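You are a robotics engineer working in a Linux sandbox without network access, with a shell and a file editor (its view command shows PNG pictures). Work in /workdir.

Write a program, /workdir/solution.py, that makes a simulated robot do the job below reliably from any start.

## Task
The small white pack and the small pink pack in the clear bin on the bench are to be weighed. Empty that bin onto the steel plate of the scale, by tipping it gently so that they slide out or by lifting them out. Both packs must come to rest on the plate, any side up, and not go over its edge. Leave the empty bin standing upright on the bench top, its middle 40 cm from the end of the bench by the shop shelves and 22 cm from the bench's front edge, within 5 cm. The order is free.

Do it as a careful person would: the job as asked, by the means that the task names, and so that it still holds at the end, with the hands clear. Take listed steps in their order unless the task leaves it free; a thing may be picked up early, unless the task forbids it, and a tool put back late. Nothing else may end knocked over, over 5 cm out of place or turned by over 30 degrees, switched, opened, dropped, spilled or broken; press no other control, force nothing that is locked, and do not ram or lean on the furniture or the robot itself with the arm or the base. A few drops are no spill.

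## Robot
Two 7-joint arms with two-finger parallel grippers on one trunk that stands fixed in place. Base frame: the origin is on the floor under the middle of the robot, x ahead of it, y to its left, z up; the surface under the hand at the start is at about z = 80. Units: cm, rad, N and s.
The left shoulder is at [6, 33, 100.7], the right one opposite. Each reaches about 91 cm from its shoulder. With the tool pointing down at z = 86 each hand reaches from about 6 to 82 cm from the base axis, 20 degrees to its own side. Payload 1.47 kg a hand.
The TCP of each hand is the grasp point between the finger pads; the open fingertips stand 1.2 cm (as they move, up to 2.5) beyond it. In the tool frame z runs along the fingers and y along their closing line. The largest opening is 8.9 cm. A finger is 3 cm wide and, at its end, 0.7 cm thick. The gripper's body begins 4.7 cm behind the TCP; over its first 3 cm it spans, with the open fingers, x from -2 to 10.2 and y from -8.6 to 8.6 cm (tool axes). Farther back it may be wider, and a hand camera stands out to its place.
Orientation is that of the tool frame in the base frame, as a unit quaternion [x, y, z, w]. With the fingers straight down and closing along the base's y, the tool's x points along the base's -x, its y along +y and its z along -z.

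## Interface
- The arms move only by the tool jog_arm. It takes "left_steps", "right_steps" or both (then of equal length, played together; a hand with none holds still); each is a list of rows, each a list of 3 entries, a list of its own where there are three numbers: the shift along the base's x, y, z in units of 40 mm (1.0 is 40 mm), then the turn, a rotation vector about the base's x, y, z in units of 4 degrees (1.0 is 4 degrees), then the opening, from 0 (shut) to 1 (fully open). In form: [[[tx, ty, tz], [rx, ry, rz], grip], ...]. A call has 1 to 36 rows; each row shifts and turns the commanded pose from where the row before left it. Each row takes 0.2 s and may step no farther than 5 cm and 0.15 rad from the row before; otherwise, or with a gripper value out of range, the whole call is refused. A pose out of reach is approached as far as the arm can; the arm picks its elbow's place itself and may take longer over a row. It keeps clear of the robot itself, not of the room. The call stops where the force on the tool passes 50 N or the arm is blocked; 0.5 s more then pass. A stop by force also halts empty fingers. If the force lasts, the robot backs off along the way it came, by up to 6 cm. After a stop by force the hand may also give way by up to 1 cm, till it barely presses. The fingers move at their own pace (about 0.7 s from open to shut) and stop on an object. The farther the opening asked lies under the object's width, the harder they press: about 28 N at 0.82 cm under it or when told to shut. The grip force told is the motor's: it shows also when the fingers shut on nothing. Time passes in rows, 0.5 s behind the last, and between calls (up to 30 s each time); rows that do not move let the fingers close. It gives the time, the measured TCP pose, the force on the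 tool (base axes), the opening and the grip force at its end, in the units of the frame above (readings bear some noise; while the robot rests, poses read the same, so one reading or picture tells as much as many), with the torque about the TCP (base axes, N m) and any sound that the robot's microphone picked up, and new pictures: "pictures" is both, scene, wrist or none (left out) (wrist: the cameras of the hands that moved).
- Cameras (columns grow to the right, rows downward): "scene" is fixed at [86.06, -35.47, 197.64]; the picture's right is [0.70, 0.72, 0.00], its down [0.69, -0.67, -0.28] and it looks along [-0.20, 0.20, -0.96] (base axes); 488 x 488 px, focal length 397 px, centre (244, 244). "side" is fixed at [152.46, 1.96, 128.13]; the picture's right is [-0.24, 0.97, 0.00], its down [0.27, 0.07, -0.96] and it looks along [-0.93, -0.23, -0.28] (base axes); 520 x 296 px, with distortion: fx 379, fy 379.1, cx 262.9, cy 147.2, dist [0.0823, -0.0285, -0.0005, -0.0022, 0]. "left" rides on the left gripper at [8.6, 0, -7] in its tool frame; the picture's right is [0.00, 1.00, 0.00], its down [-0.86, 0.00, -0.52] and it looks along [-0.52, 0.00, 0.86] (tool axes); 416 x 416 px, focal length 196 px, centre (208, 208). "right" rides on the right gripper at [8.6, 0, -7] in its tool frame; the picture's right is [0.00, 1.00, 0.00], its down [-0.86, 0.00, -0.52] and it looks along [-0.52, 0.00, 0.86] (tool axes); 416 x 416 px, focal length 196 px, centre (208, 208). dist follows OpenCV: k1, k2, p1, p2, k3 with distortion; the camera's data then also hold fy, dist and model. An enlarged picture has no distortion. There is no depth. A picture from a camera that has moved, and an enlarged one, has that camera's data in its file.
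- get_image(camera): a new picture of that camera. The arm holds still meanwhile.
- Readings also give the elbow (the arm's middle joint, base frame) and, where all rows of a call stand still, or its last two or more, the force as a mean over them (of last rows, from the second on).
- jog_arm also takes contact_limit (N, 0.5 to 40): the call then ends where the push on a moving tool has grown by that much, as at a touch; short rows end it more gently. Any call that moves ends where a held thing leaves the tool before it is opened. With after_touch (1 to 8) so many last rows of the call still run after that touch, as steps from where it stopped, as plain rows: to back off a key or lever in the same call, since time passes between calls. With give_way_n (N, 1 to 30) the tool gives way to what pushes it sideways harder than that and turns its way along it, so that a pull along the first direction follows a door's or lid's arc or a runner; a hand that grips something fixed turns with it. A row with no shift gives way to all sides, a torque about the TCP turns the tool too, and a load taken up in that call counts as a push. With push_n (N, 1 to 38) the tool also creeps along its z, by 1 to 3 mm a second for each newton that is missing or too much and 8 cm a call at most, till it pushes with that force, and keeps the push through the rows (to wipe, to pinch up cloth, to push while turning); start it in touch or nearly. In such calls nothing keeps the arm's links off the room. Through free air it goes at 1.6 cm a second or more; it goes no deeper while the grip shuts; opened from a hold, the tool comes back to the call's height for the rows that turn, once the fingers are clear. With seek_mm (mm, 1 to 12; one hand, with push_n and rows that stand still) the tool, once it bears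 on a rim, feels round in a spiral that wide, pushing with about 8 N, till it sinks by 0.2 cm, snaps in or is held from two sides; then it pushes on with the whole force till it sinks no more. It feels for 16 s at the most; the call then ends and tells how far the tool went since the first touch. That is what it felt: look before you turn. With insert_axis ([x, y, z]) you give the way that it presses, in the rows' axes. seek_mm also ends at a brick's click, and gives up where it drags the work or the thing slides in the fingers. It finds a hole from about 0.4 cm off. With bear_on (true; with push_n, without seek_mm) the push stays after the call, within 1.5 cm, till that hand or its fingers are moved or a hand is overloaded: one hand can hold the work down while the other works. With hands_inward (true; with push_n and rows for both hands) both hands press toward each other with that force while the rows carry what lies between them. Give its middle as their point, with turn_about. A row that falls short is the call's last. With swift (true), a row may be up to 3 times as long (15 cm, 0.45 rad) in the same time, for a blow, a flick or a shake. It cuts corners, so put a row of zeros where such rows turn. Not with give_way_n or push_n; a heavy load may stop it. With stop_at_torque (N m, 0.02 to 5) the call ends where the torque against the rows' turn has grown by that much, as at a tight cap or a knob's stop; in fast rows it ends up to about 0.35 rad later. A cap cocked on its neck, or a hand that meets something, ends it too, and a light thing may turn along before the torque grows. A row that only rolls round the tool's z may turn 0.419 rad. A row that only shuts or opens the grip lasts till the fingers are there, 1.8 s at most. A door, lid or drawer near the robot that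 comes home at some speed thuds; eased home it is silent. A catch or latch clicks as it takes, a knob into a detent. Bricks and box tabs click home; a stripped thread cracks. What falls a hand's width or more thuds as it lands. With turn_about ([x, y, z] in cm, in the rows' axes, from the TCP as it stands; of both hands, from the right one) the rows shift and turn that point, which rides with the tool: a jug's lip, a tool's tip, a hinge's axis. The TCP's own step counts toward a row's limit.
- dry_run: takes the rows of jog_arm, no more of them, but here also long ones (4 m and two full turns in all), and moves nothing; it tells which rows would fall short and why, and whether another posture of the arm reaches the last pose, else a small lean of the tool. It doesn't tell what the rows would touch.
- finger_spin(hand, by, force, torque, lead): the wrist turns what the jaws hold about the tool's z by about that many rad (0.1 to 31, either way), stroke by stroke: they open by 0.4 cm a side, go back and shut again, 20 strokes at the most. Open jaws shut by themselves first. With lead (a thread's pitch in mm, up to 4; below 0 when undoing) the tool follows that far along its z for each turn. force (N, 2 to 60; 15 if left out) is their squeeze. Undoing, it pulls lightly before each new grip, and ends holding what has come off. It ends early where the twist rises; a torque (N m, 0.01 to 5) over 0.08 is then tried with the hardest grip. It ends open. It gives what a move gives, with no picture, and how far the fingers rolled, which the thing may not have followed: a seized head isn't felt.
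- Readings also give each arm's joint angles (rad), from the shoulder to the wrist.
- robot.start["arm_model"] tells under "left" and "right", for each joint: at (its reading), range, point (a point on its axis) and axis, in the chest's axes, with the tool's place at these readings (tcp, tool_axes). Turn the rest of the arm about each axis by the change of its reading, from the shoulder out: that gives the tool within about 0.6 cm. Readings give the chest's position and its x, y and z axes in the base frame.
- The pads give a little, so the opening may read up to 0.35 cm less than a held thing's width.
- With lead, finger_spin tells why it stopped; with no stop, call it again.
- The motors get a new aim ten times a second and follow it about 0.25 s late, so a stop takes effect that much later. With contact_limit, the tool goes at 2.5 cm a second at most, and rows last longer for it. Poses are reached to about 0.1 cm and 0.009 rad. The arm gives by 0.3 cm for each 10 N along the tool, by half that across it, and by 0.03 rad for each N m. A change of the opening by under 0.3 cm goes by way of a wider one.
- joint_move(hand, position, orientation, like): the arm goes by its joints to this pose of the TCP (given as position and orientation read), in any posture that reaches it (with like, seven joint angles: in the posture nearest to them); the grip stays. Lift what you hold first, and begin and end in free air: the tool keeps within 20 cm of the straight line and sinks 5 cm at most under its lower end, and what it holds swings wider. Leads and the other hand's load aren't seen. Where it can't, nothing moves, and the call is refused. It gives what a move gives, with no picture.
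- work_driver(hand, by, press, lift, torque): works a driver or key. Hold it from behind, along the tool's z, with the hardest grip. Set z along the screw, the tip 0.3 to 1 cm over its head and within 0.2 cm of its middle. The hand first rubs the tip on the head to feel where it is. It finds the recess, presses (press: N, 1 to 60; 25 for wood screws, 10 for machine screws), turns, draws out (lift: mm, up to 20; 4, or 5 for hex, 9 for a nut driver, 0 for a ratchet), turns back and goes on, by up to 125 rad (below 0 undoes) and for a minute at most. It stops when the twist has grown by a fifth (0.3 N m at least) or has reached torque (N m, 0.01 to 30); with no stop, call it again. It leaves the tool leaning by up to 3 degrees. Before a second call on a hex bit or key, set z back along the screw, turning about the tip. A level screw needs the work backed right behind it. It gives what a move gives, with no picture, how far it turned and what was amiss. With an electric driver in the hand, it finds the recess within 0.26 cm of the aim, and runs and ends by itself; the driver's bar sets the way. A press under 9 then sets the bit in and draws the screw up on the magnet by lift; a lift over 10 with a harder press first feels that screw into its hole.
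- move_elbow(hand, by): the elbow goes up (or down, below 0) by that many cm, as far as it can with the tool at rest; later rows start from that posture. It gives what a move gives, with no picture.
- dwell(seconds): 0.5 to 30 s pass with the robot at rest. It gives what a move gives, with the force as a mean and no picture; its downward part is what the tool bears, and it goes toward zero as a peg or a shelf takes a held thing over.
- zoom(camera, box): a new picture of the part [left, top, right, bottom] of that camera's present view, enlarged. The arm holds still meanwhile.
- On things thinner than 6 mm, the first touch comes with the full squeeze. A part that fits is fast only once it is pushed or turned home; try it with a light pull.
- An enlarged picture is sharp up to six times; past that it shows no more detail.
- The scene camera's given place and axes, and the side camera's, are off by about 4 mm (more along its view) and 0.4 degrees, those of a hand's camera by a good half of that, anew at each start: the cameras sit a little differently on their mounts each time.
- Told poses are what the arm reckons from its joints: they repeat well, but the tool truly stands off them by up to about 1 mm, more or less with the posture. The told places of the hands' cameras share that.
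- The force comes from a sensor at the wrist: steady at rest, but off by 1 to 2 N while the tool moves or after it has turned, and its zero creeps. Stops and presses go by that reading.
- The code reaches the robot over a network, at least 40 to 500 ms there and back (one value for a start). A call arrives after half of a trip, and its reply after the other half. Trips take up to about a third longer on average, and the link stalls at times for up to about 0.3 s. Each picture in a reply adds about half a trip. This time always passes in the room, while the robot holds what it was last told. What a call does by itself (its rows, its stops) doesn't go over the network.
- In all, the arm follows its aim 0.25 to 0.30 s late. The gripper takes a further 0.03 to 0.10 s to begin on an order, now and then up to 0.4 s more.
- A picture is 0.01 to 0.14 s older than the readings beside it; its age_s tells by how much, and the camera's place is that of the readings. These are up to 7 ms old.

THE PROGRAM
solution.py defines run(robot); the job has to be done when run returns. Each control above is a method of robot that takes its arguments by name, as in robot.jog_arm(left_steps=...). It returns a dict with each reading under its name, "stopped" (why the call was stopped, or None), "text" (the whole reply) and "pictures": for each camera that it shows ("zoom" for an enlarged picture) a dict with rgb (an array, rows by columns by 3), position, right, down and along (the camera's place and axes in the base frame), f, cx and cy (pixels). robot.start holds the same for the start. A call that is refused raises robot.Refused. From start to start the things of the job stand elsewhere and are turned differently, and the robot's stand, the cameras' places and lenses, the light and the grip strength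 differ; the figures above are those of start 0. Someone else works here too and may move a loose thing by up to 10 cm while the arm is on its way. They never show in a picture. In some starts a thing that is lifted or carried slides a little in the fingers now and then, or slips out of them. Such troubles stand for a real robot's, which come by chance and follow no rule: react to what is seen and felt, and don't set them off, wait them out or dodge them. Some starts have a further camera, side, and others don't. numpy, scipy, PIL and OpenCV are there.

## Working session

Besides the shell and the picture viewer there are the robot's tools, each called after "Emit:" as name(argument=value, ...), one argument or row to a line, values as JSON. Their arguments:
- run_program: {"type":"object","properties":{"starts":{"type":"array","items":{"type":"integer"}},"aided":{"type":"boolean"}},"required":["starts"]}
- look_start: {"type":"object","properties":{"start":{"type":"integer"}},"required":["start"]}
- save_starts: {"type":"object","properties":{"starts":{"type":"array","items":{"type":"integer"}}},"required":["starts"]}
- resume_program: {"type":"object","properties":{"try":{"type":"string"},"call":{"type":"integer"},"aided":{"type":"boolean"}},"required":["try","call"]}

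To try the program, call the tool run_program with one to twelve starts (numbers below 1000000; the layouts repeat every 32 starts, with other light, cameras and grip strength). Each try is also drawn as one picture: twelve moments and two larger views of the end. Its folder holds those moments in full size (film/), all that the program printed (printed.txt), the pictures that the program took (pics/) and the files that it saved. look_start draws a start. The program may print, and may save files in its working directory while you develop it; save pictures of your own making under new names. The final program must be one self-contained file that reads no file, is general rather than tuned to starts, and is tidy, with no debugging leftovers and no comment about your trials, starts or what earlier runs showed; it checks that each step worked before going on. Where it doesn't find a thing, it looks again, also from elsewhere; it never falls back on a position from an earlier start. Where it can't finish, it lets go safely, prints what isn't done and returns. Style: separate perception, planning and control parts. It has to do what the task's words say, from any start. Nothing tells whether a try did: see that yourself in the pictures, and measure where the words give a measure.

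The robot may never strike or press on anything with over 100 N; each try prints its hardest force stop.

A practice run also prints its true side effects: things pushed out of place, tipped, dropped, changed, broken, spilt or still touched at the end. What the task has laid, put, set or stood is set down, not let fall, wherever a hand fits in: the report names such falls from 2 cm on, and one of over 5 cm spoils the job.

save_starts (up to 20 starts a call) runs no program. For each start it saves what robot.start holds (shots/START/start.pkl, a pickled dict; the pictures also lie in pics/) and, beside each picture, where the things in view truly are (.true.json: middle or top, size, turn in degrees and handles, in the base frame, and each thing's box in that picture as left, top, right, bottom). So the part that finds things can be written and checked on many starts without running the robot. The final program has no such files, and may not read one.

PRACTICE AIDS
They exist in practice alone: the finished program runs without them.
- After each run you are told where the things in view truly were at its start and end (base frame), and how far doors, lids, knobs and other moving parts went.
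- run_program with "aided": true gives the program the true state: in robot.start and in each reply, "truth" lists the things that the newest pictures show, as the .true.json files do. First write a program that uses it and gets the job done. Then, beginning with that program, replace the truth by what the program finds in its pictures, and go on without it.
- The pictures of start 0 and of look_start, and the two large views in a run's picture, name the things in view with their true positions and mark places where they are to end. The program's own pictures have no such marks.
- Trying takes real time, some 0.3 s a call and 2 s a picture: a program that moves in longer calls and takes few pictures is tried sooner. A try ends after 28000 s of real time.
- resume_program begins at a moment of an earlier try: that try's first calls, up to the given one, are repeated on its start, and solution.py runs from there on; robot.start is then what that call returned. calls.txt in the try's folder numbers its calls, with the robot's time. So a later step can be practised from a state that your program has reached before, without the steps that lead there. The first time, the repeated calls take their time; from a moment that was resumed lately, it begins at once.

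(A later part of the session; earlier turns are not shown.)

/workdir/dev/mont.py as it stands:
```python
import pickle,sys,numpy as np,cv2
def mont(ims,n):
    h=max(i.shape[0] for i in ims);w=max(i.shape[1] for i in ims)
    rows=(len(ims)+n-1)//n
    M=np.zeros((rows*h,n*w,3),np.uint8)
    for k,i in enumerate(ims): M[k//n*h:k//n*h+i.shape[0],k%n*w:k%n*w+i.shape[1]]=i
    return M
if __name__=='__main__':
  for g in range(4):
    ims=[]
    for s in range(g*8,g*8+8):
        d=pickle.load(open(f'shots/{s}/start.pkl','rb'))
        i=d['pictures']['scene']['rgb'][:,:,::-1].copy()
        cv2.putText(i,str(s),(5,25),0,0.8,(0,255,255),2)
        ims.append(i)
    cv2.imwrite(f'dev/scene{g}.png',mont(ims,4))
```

View /workdir/dev/scene0.png

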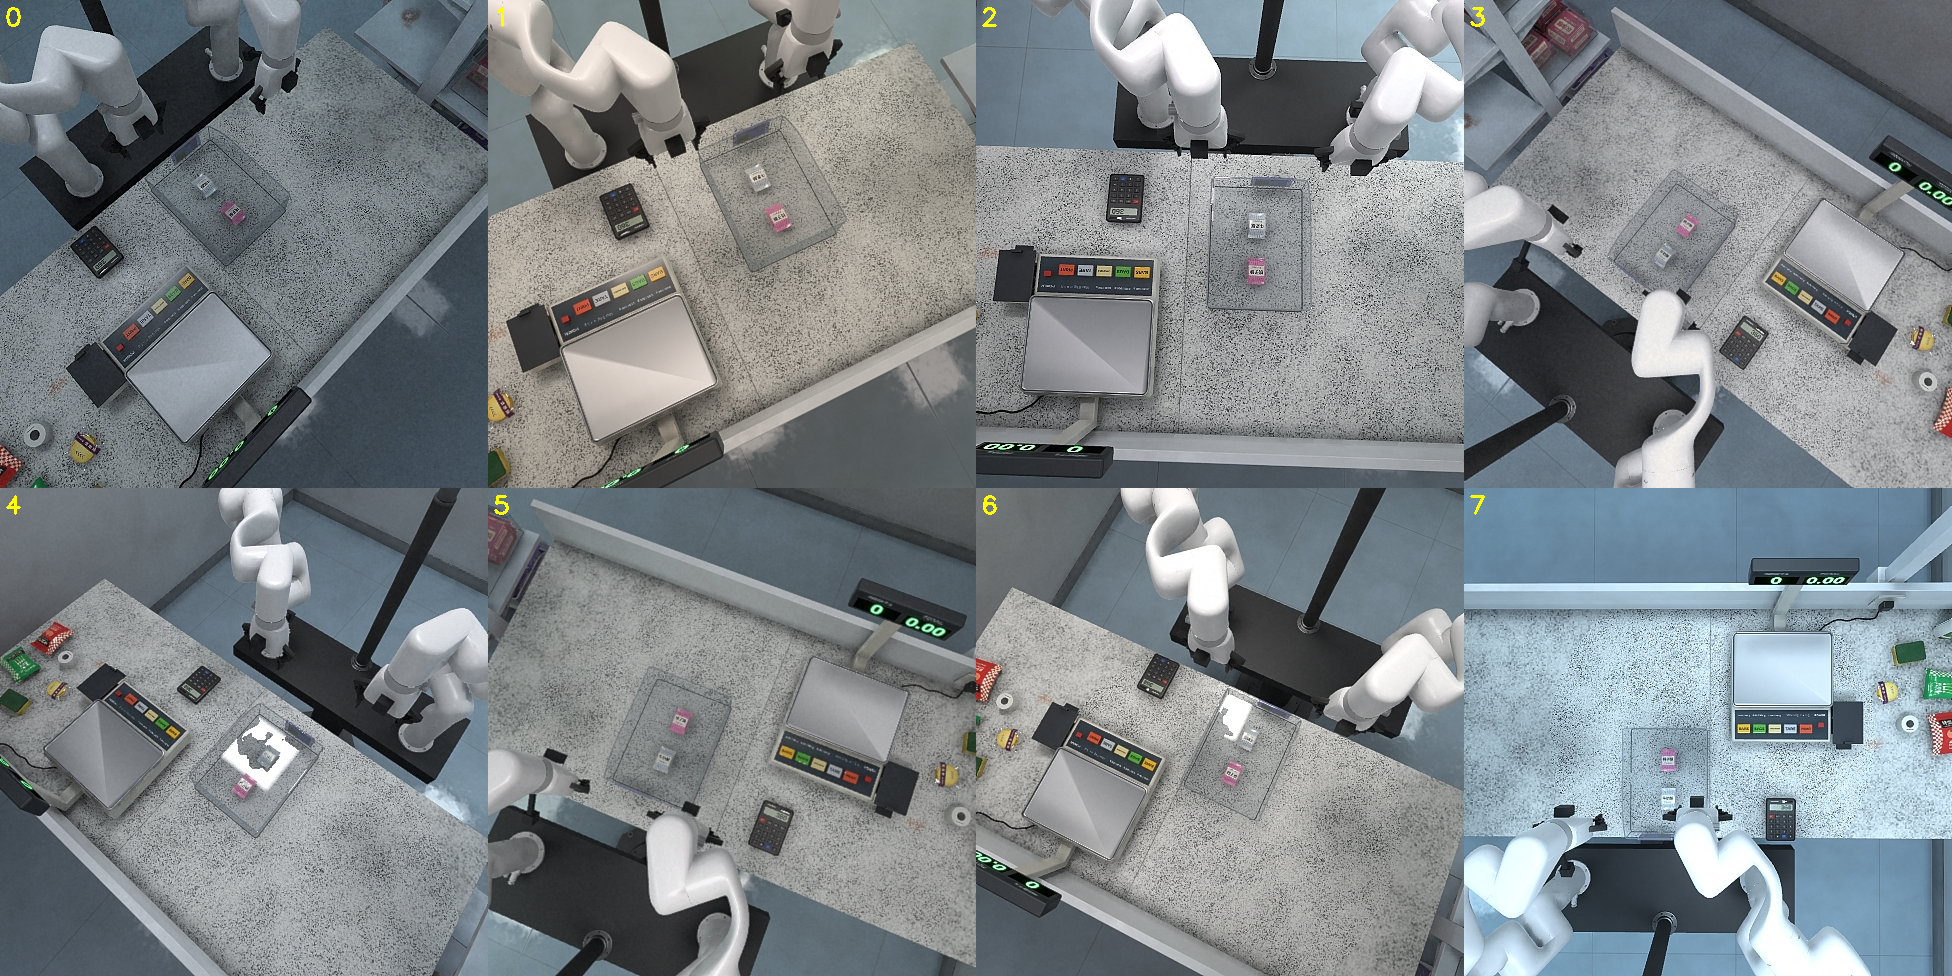

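View /workdir/dev/scene1.png

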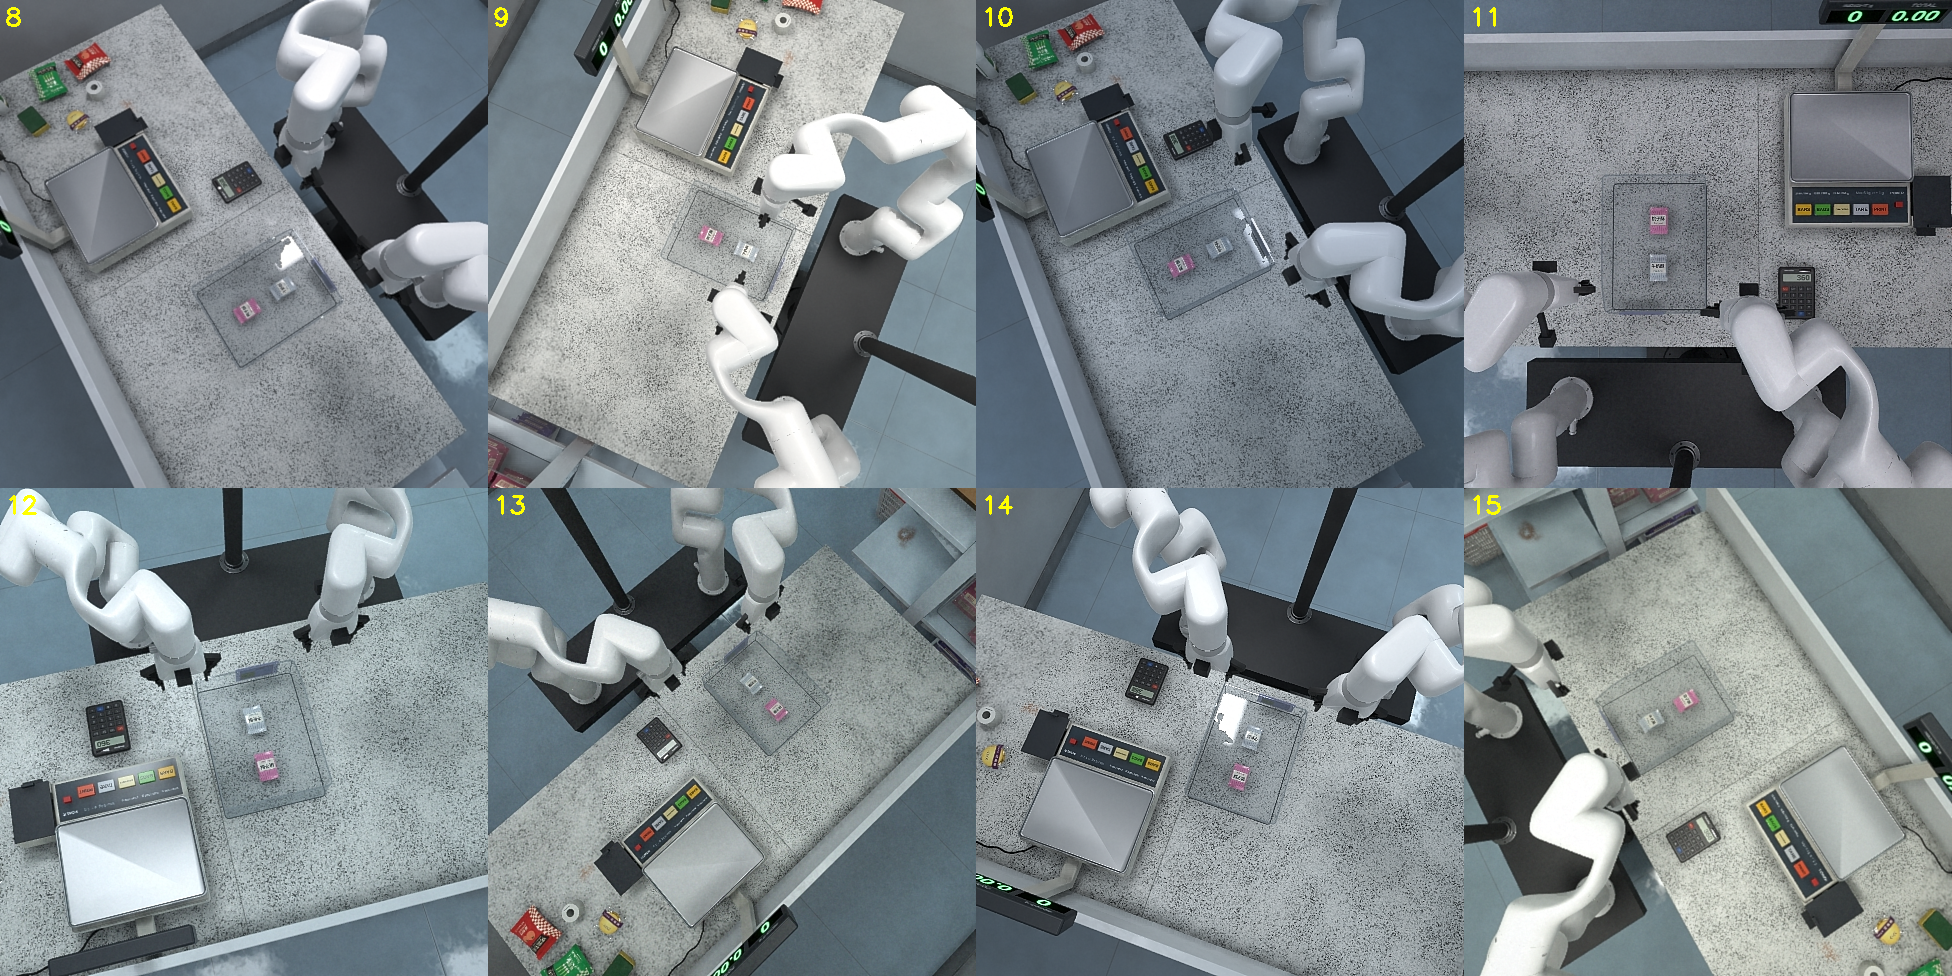

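View /workdir/dev/scene2.png

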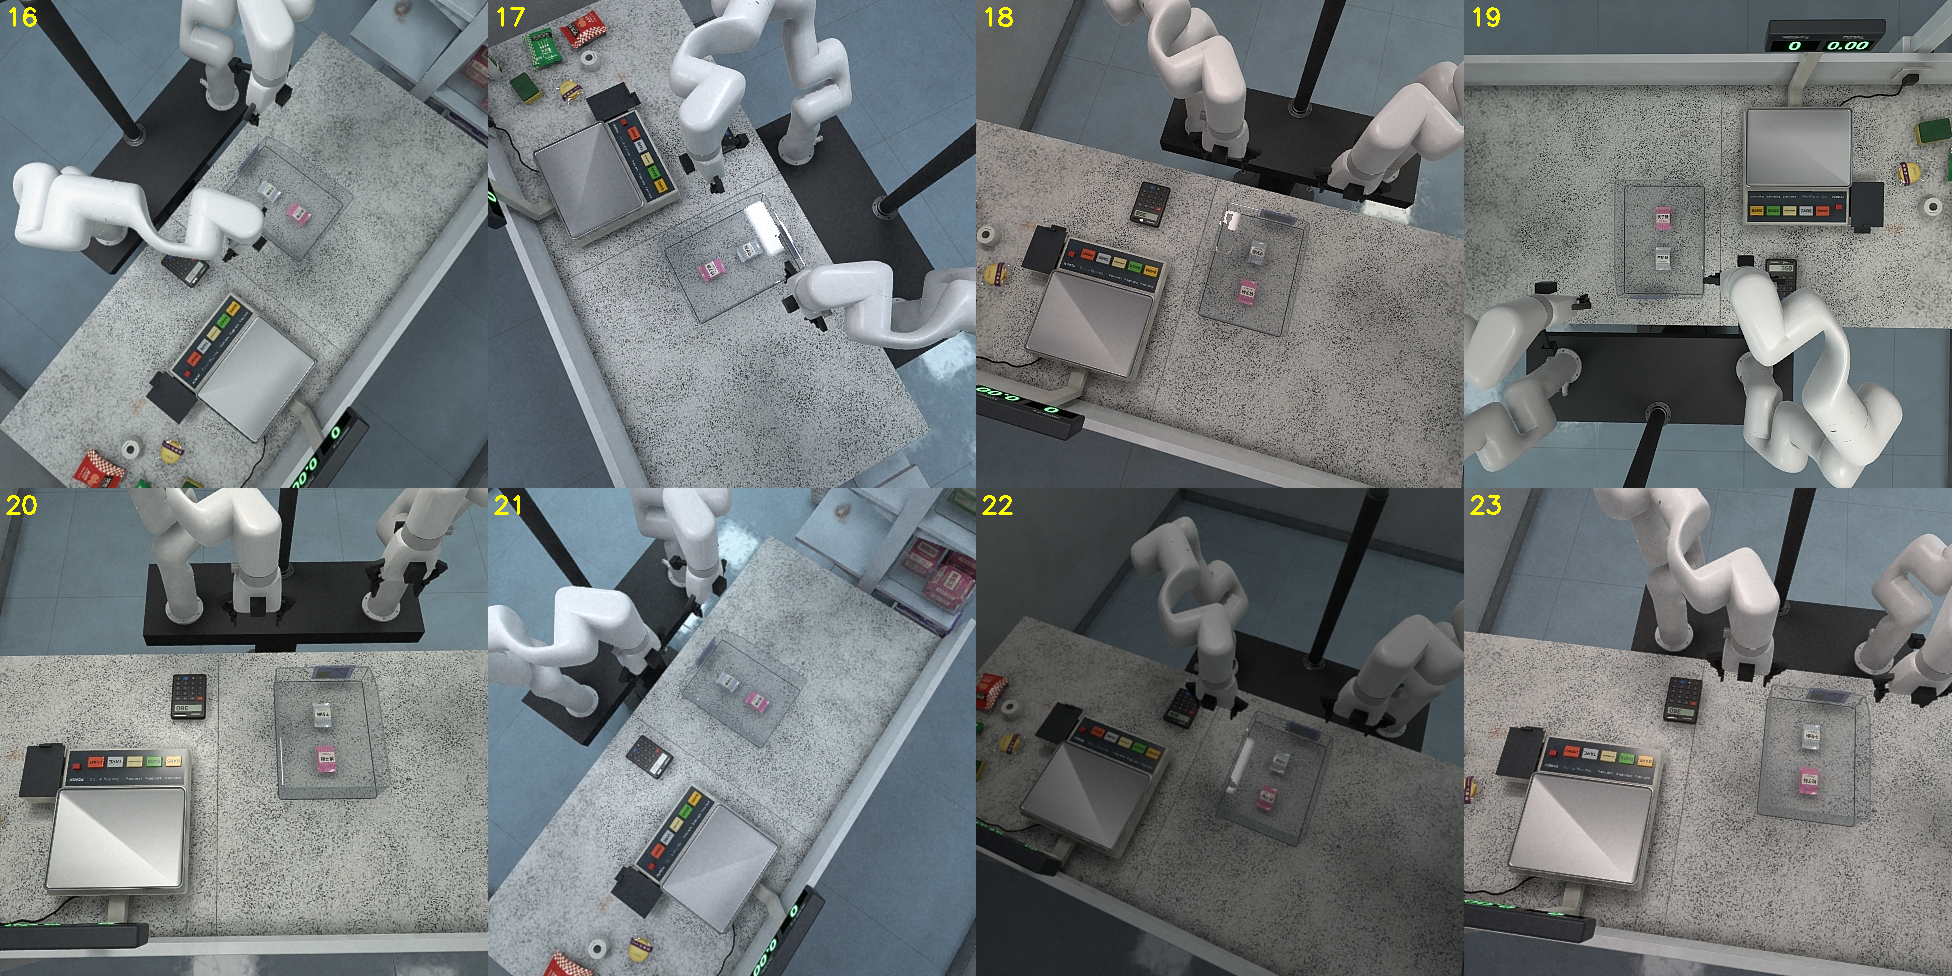

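View /workdir/dev/scene3.png

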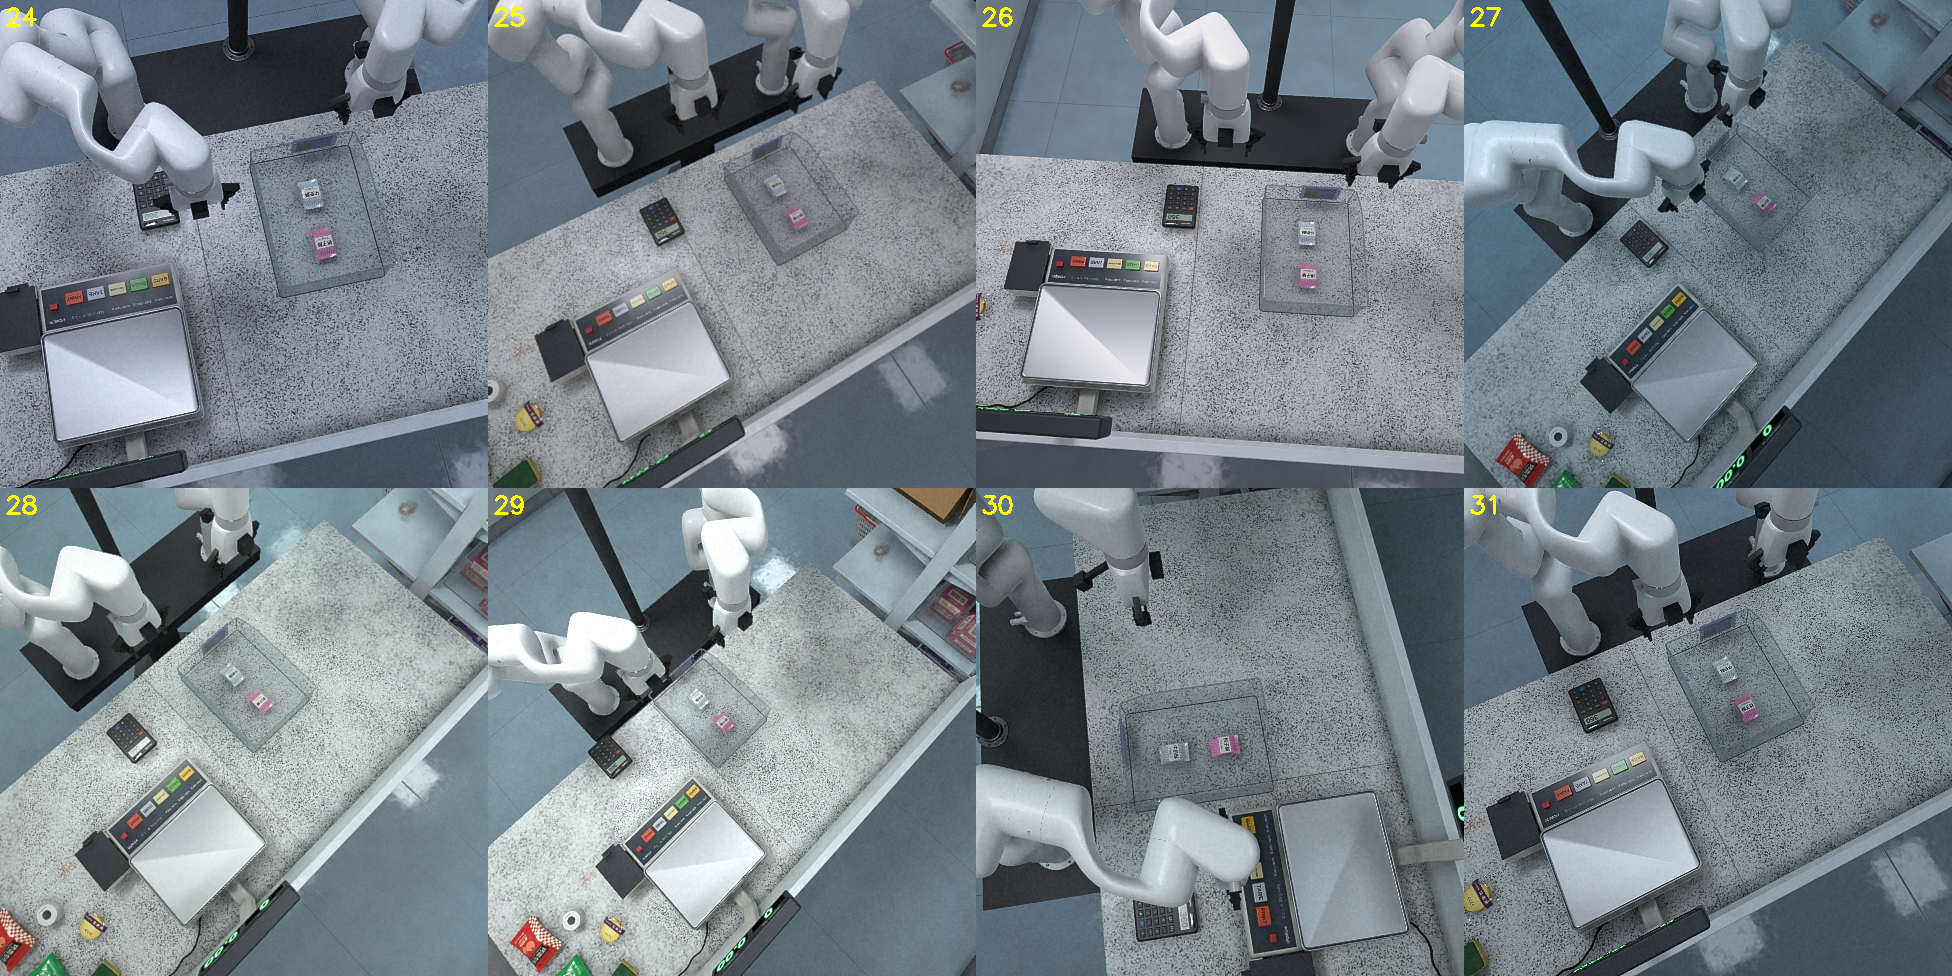

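Emit:
look_start(
  start=30,
)

```text
time: 0.0
left_position: [38.44, 7.53, 117.09]
left_orientation: [0.0, 1.0, 0.0, 0.0]
left_wrist_force: [0.0, 0.0, 0.0]
left_moment: [0.0, 0.0, 0.0]
left_opening: 8.88
left_gripper_force: 0.0
left_joint angles: [0.768, -0.164, -0.089, 1.63, -0.014, 1.677, -2.463]
left_elbow: [6.6, 33.09, 130.51]
right_position: [48.07, -44.04, 108.85]
right_orientation: [0.0, 1.0, 0.0, 0.0]
right_wrist_force: [0.0, 0.0, 0.0]
right_moment: [0.0, 0.0, 0.0]
right_opening: 8.88
right_gripper_force: 0.0
right_joint angles: [-1.061, -0.201, 0.717, 1.85, 0.133, 1.445, 2.772]
right_elbow: [8.0, -29.6, 130.2]
chest position: [-0.0, 0.0, 100.7]
chest axes: [[1.0, -0.0002, 0.0], [0.0002, 1.0, 0.0], [0.0, 0.0, 1.0]]
pictures: runs/003_start30/pics/000_scene.png, runs/003_start30/pics/000_right.png, runs/003_start30/pics/000_left.png, runs/003_start30/pics/000_side.png
```

```bash
cd /workdir; cat > solution.py <<'E'
import numpy as np, pickle
from scipy.spatial.transform import Rotation as R
def project(p,X):
    d=np.asarray(X,float)-p['position']
    return np.array([p['cx']+p['f']*d@p['right']/(d@p['along']),p['cy']+p['f']*d@p['down']/(d@p['along'])])
DOWN=R.from_quat([0,1,0,0])
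def run(robot):
    st=dict(robot.start); pics=[]
    def move(hand,pos,rot=DOWN,grip=1.0,**k):
        p0=np.array(st[hand+'_position']);r0=R.from_quat(st[hand+'_orientation'])
        d=np.array(pos)-p0; w=(rot*r0.inv()).as_rotvec()
        n=max(2,int(np.ceil(max(np.linalg.norm(d)/3,np.linalg.norm(w)/0.1))))
        rows=[[list(d/n/4),list(np.degrees(w)/n/4),grip]]*n
        r=robot.jog_arm(**{hand+'_steps':rows},**k); st.update(r); print(r['text']); print({k:v for k,v in r.items() if k not in('text','pictures')})
        for c,p in r.get('pictures',{}).items(): pics.append((c,p))
        return r
    def zoom(c,X,h):
        p=robot.start['pictures'][c]
        u=project(p,X); r=robot.zoom(camera=c,box=[u[0]-h,u[1]-h,u[0]+h,u[1]+h]); print(r['text']); print(list(r.keys()))
        p=r['pictures']['zoom']; print({a:(b if a!='rgb' else b.shape) for a,b in p.items()}); pics.append((c+'zoom',p))
    T={t['name']:t for t in robot.start['truth']}
    b=np.array(T['rose cake bin']['centre'])
    zoom('scene',b,80); zoom('side',b,60); zoom('scene',T['milk biscuit pack']['centre'],30)
    move('left',[35,40,115],pictures='wrist')
    move('right',[b[0],b[1],112],pictures='both')
    move('right',[b[0],b[1],100],pictures='wrist')
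    r=robot.zoom(camera='right',box=[104,54,312,262]); pics.append(('rz',r['pictures']['zoom']))
    move('right',[b[0]+5,b[1],108],R.from_euler('y',31,degrees=True)*DOWN,pictures='wrist')
    move('right',[b[0]+5,b[1]-15,108],R.from_euler('x',40,degrees=True)*DOWN,pictures='wrist')
    move('right',[65,-42,112],pictures='wrist')
    move('right',[78,-44,96],R.from_euler('y',-15,degrees=True)*DOWN,pictures='both')
    move('left',[35,55,115],pictures='wrist')
    r=robot.get_image(camera='side')
    pickle.dump(pics,open('explore.pkl','wb'))
E
```

```text
(no output)
```

Emit:
run_program(
  starts=[0],
  aided=true,
)

```text
start 0: the program ran to its end; ended at 20 s after 13 calls; force stops 0; side effects: none; picture: runs/004_start0/film.png
truly, at the start (base frame, cm): milk biscuit pack middle [38.7, -7.0, 81.9], turned -90.0 degrees; scale platter top [78.0, -44.0, 89.1], turned -90.0 degrees; peach biscuit pack middle [51.7, -7.0, 81.9], turned -90.0 degrees; rose cake bin middle [44.6, -7.0, 86.2], turned -90.0 degrees; weighing bench top [36.0, -21.0, 80.0], turned -90.0 degrees; bars key middle [59.2, -31.9, 88.0], slid to -0.0 (shut 0.0, open 0.3); bags key middle [59.2, -36.8, 88.0], slid to -0.0 (shut 0.0, open 0.3); crackers key middle [59.2, -41.8, 88.0], slid to -0.0 (shut 0.0, open 0.3); calculator middle [31.7, -45.0, 81.0], turned -90.0 degrees
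truly, at the end (base frame, cm): milk biscuit pack middle [38.7, -7.0, 81.9], turned -90.0 degrees; scale platter top [78.0, -44.0, 89.1], turned -90.0 degrees; peach biscuit pack middle [51.7, -7.0, 81.9], turned -90.0 degrees; rose cake bin middle [44.6, -7.0, 86.2], turned -90.0 degrees; weighing bench top [36.0, -21.0, 80.0], turned -90.0 degrees; scale platter middle [78.0, -44.0, 88.9], slid to 0.0 (shut -0.2, open 0.6); price scale middle [76.1, -49.0, 99.2], turned -90.0 degrees; crackers key middle [59.2, -41.8, 88.0], slid to -0.0 (shut 0.0, open 0.3); tare key middle [59.2, -46.7, 88.0], slid to -0.0 (shut 0.0, open 0.3); bags key middle [59.2, -36.8, 88.0], slid to -0.0 (shut 0.0, open 0.3); print key middle [59.2, -51.7, 88.0], slid to -0.0 (shut 0.0, open 0.3); scale power switch middle [60.4, -56.3, 88.5], slid to 2.4 (shut 0.0, open 2.4); bars key middle [59.2, -31.9, 88.0], slid to -0.0 (shut 0.0, open 0.3); label roll lid middle [60.9, -65.1, 88.2], turned to -0.0 degrees (shut 0.0, open 105.0); price scale cord middle [95.7, -67.1, 81.2]; price scale plug middle [99.2, -77.0, 89.0], turned -90.0 degrees
truly, parts that move: bars key slides from 0 (shut) to 3 (open) mm: -0 at the start, -0 to -0 on the way, -0 at the end; bags key slides from 0 (shut) to 3 (open) mm: -0 at the start, -0 to -0 on the way, -0 at the end; crackers key slides from 0 (shut) to 3 (open) mm: -0 at the start, -0 to -0 on the way, -0 at the end; tare key slides from 0 (shut) to 3 (open) mm: -0 at the start, -0 to -0 on the way, -0 at the end; print key slides from 0 (shut) to 3 (open) mm: -0 at the start, -0 to -0 on the way, -0 at the end; scale platter slides from -2 (shut) to 6 (open) mm: 0 at the start, 0 to 0 on the way, 0 at the end; scale power switch slides from 0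 (shut) to 24 (open) mm: 24 at the start, 24 to 24 on the way, 24 at the end; label roll lid turns from 0 (shut) to 105 (open) degrees: -0 at the start, -0 to -0 on the way, -0 at the end
, 1.332, 0.977, -1.143, 1.379, -2.906], 'right_elbow': [29.8, -46.71, 112.09], "left joints allow a turn about the tool's z of": [0.524, -6.283], 'chest position': [0.01, 0.01, 100.7], 'chest axes': [[1.0, 0.0, 0.0], [0.0, 1.0, 0.0001], [0.0, -0.0001, 1.0]], 'truth': [{'name': 'milk biscuit pack', 'centre': [38.7, -7.0, 81.9], 'size': [4.7, 3.0, 7.3], 'yaw': -90.0, 'tilt': 90, 'foot_top_z': [80.4, 83.4]}, {'name': 'scale platter', 'top': [78.0, -44.0, 89.1], 'size': [30.0, 22.0], 'yaw': -90.0}, {'name': 'peach biscuit pack', 'centre': [51.7, -7.0, 81.9], 'size': [4.7, 3.0, 7.3], 'yaw': -90.0, 'tilt': 90, 'foot_top_z': [80.4, 83.4]}, {'name': 'rose cake bin', 'centre': [44.6, -7.0, 86.2], 'size': [26.6, 35.9, 12.4], 'yaw': -90.0, 'tilt': 0, 'foot_top_z': [80.0, 92.4]}, {'name': 'weighing bench', 'top': [36.0, -21.0, 80.0], 'size': [172.0, 25.0], 'yaw': -90.0}, {'name': 'scale platter', 'centre': [78.0, -44.0, 88.9], 'moves': 'slides', 'axis': [0.0, 0.0, -1.0], 'now': 0.0, 'shut_open': [-0.2, 0.6]}, {'name': 'price scale', 'centre': [76.1, -49.0, 99.2], 'size': [42.0, 47.2, 38.5], 'yaw': -90.0, 'tilt': 0, 'foot_top_z': [80.0, 118.5]}, {'name': 'crackers key', 'centre': [59.2, -41.8, 88.0], 'moves': 'slides', 'axis': [0.0, 0.0, -1.0], 'now': -0.0, 'shut_open': [0.0, 0.3]}, {'name': 'tare key', 'centre': [59.2, -46.7, 88.0], 'moves': 'slides', 'axis': [0.0, 0.0, -1.0], 'now': -0.0, 'shut_open': [0.0, 0.3]}, {'name': 'bags key', 'centre': [59.2, -36.8, 88.0], 'moves': 'slides', 'axis': [0.0, 0.0, -1.0], 'now': -0.0, 'shut_open': [0.0, 0.3]}, {'name': 'print key', 'centre': [59.2, -51.7, 88.0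], 'moves': 'slides', 'axis': [0.0, 0.0, -1.0], 'now': -0.0, 'shut_open': [0.0, 0.3]}, {'name': 'scale power switch', 'centre': [60.4, -56.3, 88.5], 'moves': 'slides', 'axis': [1.0, 0.0, 0.0], 'now': 2.4, 'shut_open': [0.0, 2.4]}, {'name': 'bars key', 'centre': [59.2, -31.9, 88.0], 'moves': 'slides', 'axis': [0.0, 0.0, -1.0], 'now': -0.0, 'shut_open': [0.0, 0.3]}, {'name': 'label roll lid', 'centre': [60.9, -65.1, 88.2], 'handles': [[54.8, -65.0, 89.2]], 'moves': 'turns', 'axis': [0.0, 1.0, 0.0], 'pivot': [67.9, -65.0, 88.2], 'now': -0.0, 'shut_open': [0.0, 105.0]}, {'name': 'price scale cord', 'centre': [95.7, -67.1, 81.2], 'corners': [[98.4, -76.8, 84.7], [91.2, -54.0, 83.0], [91.2, -54.0, 83.0], [97.4, -77.3, 81.2]], 'top_z': 86.0}, {'name': 'price scale plug', 'centre': [99.2, -77.0, 89.0], 'size': [3.6, 4.0, 4.3], 'yaw': -90.0, 'tilt': 90, 'foot_top_z': [87.0, 91.0]}]}
```

```bash
cd /workdir; ls runs/004_start0 runs/004_start0/*/; cat runs/004_start0/calls.txt | cut -c1-200; grep -v "^{'" runs/004_start0/printed.txt | cut -c1-400 | head -120
```

```text
runs/004_start0:
calls.txt
explore.pkl
film
film.png
pics
printed.txt
solution.py

runs/004_start0/film/:
00_0s.png
01_0s.png
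02_5s.png
03_5s.png
04_5s.png
05_13s.png
06_13s.png
07_18s.png
08_18s.png
09_18s.png
10_20s.png
11_20s.png

runs/004_start0/pics/:
000_left.json
000_left.png
000_right.json
000_right.png
000_scene.json
000_scene.png
000_side.json
000_side.png
001_zoom.json
001_zoom.png
002_zoom.json
002_zoom.png
003_zoom.json
003_zoom.png
004_left.json
004_left.png
005_right.json
005_right.png
005_scene.json
005_scene.png
006_right.json
006_right.png
007_zoom.json
007_zoom.png
008_right.json
008_right.png
009_right.json
009_right.png
011_right.json
011_right.png
012_right.json
012_right.png
012_scene.json
012_scene.png
013_left.json
013_left.png
014_side.json
014_side.png
1 0.1 s zoom
2 0.2 s zoom
3 0.3 s zoom
4 2.8 s jog_arm
5 4.8 s jog_arm
6 6.5 s jog_arm
7 6.6 s zoom
8 8.6 s jog_arm
9 13.0 s jog_arm
10 15.6 s jog_arm
11 17.6 s jog_arm
12 19.3 s jog_arm
13 19.4 s get_image
3.05 times; it has an f, cx and cy of its own
['stopped', 'text', '3.05 times; it has an f, cx and cy of its own', 'truth', 'pictures']
2.47 times; it has an f, cx and cy of its own
['stopped', 'text', '2.47 times; it has an f, cx and cy of its own', 'truth', 'pictures']
8.13 times; it has an f, cx and cy of its own
['stopped', 'text', '8.13 times; it has an f, cx and cy of its own', 'truth', 'pictures']
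time: 2.8
left_position: [34.97, 40.01, 114.97]
left_orientation: [0.0, 1.0, -0.001, 0.0]
left_wrist_force: [0.3, 0.1, 0.2]
left_moment: [-0.02, 0.04, 0.0]
left_opening: 8.89
left_gripper_force: 0.1
left_joint angles: [0.696, -0.719, -0.541, 2.002, -0.351, 1.772, -2.943]
left_elbow: [-4.5, 45.29, 125.69]
right_position: [34.65, -18.3, 116.51]
right_orientation: [0.0, 1.0, 0.0, 0.0]
right_wrist_force: [0.1, -0.2, 0.0]
right_moment: [0.02, 0.03, 0.01]
right_opening: 8.89
right_gripper_force: 0.2
right_joint angles: [1.215, -0.553, -0.475, 1.901, -0.246, 1.738, -2.381]
right_elbow: [4.29, -44.6, 128.09]
left joints allow a turn about the tool's z of: [1.222, -6.283]
chest position: [0.02, 0.01, 100.7]
chest axes: [[1.0, 0.0, 0.0], [0.0, 1.0, 0.0001], [0.0, -0.0001, 1.0]]
time: 4.8
left_position: [34.98, 40.02, 114.98]
left_orientation: [0.0, 1.0, 0.0, -0.001]
left_wrist_force: [-0.2, 0.0, -0.2]
left_moment: [0.01, -0.04, 0.0]
left_opening: 8.89
left_gripper_force: 0.1
left_joint angles: [0.695, -0.717, -0.539, 2.0, -0.351, 1.772, -2.943]
left_elbow: [-4.49, 45.19, 125.8]
right_position: [44.64, -6.99, 112.01]
right_orientation: [0.001, 1.0, 0.0, 0.0]
right_wrist_force: [-0.2, 0.1, 0.0]
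right_moment: [-0.01, -0.02, 0.0]
right_opening: 8.89
right_gripper_force: 0.0
right_joint angles: [1.251, -0.031, -0.646, 1.63, -0.019, 1.538, -2.532]
right_elbow: [10.0, -30.9, 130.09]
right joints allow a turn about the tool's z of: [5.585, -0.524]
chest position: [0.01, 0.02, 100.7]
chest axes: [[1.0, 0.0001, 0.0], [-0.0001, 1.0, 0.0], [0.0, 0.0, 1.0]]
time: 6.5
left_position: [34.98, 40.01, 114.99]
left_orientation: [0.0, 1.0, 0.0, -0.001]
left_wrist_force: [0.1, 0.2, 0.0]
left_moment: [-0.01, 0.0, 0.01]
left_opening: 8.89
left_gripper_force: 0.0
left_joint angles: [0.695, -0.717, -0.539, 2.0, -0.351, 1.772, -2.943]
left_elbow: [-4.49, 45.19, 125.8]
right_position: [44.6, -7.02, 100.0]
right_orientation: [0.0, 1.0, 0.0, 0.0]
right_wrist_force: [0.0, -0.2, 0.1]
right_moment: [0.04, -0.01, 0.0]
right_opening: 8.89
right_gripper_force: 0.0
right_joint angles: [1.218, -0.042, -0.614, 1.984, -0.026, 1.192, -2.527]
right_elbow: [9.89, -31.2, 130.2]
right joints allow a turn about the tool's z of: [5.585, -0.524]
chest position: [0.01, 0.02, 100.7]
chest axes: [[1.0, 0.0, 0.0], [0.0, 1.0, 0.0], [0.0, 0.0, 1.0]]
time: 8.6
left_position: [34.99, 40.01, 114.98]
left_orientation: [0.0, 1.0, 0.0, -0.001]
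left_wrist_force: [-0.1, -0.1, -0.2]
left_moment: [0.02, -0.03, 0.01]
left_opening: 8.89
left_gripper_force: 0.2
left_joint angles: [0.695, -0.717, -0.539, 2.0, -0.351, 1.772, -2.943]
left_elbow: [-4.49, 45.21, 125.7]
right_position: [49.54, -6.96, 107.97]
right_orientation: [0.0, 0.964, 0.001, -0.267]
right_wrist_force: [-1.3, -0.8, -0.4]
right_moment: [0.09, -0.13, -0.06]
right_opening: 8.89
right_gripper_force: 0.0
right_joint angles: [0.677, 0.728, -0.611, 0.747, 0.579, 2.264, -2.794]
right_elbow: [25.6, -21.1, 119.71]
right joints allow a turn about the tool's z of: [5.934, -0.349]
chest position: [0.02, 0.02, 100.7]
chest axes: [[1.0, 0.0, -0.0001], [0.0, 1.0, 0.0], [0.0001, 0.0, 1.0]]
time: 13.0
left_position: [35.0, 40.0, 114.98]
left_orientation: [0.0, 1.0, 0.0, -0.001]
left_wrist_force: [-0.6, 0.1, -0.2]
left_moment: [-0.02, -0.09, 0.0]
left_opening: 8.89
left_gripper_force: 0.0
left_joint angles: [0.695, -0.716, -0.539, 2.0, -0.351, 1.772, -2.943]
left_elbow: [-4.4, 45.21, 125.8]
right_position: [49.61, -22.04, 108.0]
right_orientation: [-0.002, 0.94, 0.341, 0.001]
right_wrist_force: [0.9, -0.4, 1.6]
right_moment: [-0.11, 0.1, 0.08]
right_opening: 8.89
right_gripper_force: 0.1
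right_joint angles: [-1.41, 1.211, 1.998, 2.009, -0.538, 1.304, -2.431]
right_elbow: [15.0, -58.59, 113.0]
right joints allow a turn about the tool's z of: [6.283, -1.047]
chest position: [0.01, 0.02, 100.7]
chest axes: [[1.0, -0.0002, 0.0], [0.0002, 1.0, 0.0], [0.0, 0.0, 1.0]]
time: 15.6
left_position: [35.0, 40.02, 114.97]
left_orientation: [0.0, 1.0, 0.0, -0.001]
left_wrist_force: [0.0, -0.1, -0.1]
left_moment: [0.03, 0.0, 0.0]
left_opening: 8.89
left_gripper_force: 0.0
left_joint angles: [0.695, -0.716, -0.539, 2.0, -0.351, 1.772, -2.943]
left_elbow: [-4.4, 45.21, 125.8]
right_position: [65.01, -41.99, 111.96]
right_orientation: [0.001, 1.0, 0.002, -0.002]
right_wrist_force: [0.0, 0.2, -0.2]
right_moment: [-0.01, -0.01, 0.0]
right_opening: 8.89
```

```bash
cd /workdir; cat > dev/showpk.py <<'E'
import pickle,sys,cv2
sys.path.insert(0,'dev')
from mont import mont
P=pickle.load(open(sys.argv[1],'rb'))
for c,p in P: print(c,p['rgb'].shape,p['f'],p['cx'],p['cy'],p['position'])
cv2.imwrite('dev/o.png',mont([p['rgb'][:,:,::-1] for c,p in P],4))
E
python3 dev/showpk.py runs/004_start0/explore.pkl; grep -v "^{'" runs/004_start0/printed.txt | cut -c1-400 | tail -42 | grep -i "right_\|stop\|short"
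```

```text
scenezoom (488, 488, 3) 1211.4 328.8 402.6 [ 86.06 -35.47 197.64]
sidezoom (295, 520, 3) 936.6 120.2 66.0 [152.46   1.96 128.13]
scenezoom (488, 488, 3) 3230.4 566.1 721.4 [ 86.06 -35.47 197.64]
left (416, 416, 3) 195.8 208.0 208.0 [ 26.34  40.05 122.02]
scene (488, 488, 3) 397.2 244.0 244.0 [ 86.06 -35.47 197.64]
right (416, 416, 3) 195.8 208.0 208.0 [ 36.06  -6.94 119.05]
right (416, 416, 3) 195.8 208.0 208.0 [ 35.96  -6.98 107.02]
rz (416, 416, 3) 391.7 208.0 308.0 [ 35.96  -6.99 106.98]
right (416, 416, 3) 195.8 208.0 208.0 [ 45.76  -6.98 118.38]
right (416, 416, 3) 195.8 208.0 208.0 [ 41.03 -26.57 113.35]
right (416, 416, 3) 195.8 208.0 208.0 [ 56.44 -41.96 119.02]
scene (488, 488, 3) 397.2 244.0 244.0 [ 86.06 -35.47 197.64]
right (416, 416, 3) 195.8 208.0 208.0 [ 67.9  -43.9  100.59]
left (416, 416, 3) 195.8 208.0 208.0 [ 26.36  55.04 122.02]
right_position: [78.01, -43.98, 96.05]
right_orientation: [0.001, 0.991, -0.003, 0.13]
right_wrist_force: [0.4, 0.7, 0.6]
right_moment: [-0.1, 0.08, -0.03]
right_opening: 8.89
right_gripper_force: 0.1
right_joint angles: [-0.705, 1.129, 1.332, 0.972, -1.141, 1.381, -2.908]
right_elbow: [29.9, -46.59, 112.12]
right_position: [78.01, -44.04, 95.97]
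right_orientation: [0.001, 0.991, -0.003, 0.131]
right_wrist_force: [0.4, 0.6, 0.2]
right_moment: [-0.07, 0.08, -0.02]
right_opening: 8.89
right_gripper_force: 0.0
right_joint angles: [-0.709, 1.129, 1.332, 0.977, -1.143, 1.379, -2.906]
right_elbow: [29.8, -46.71, 112.09]
```

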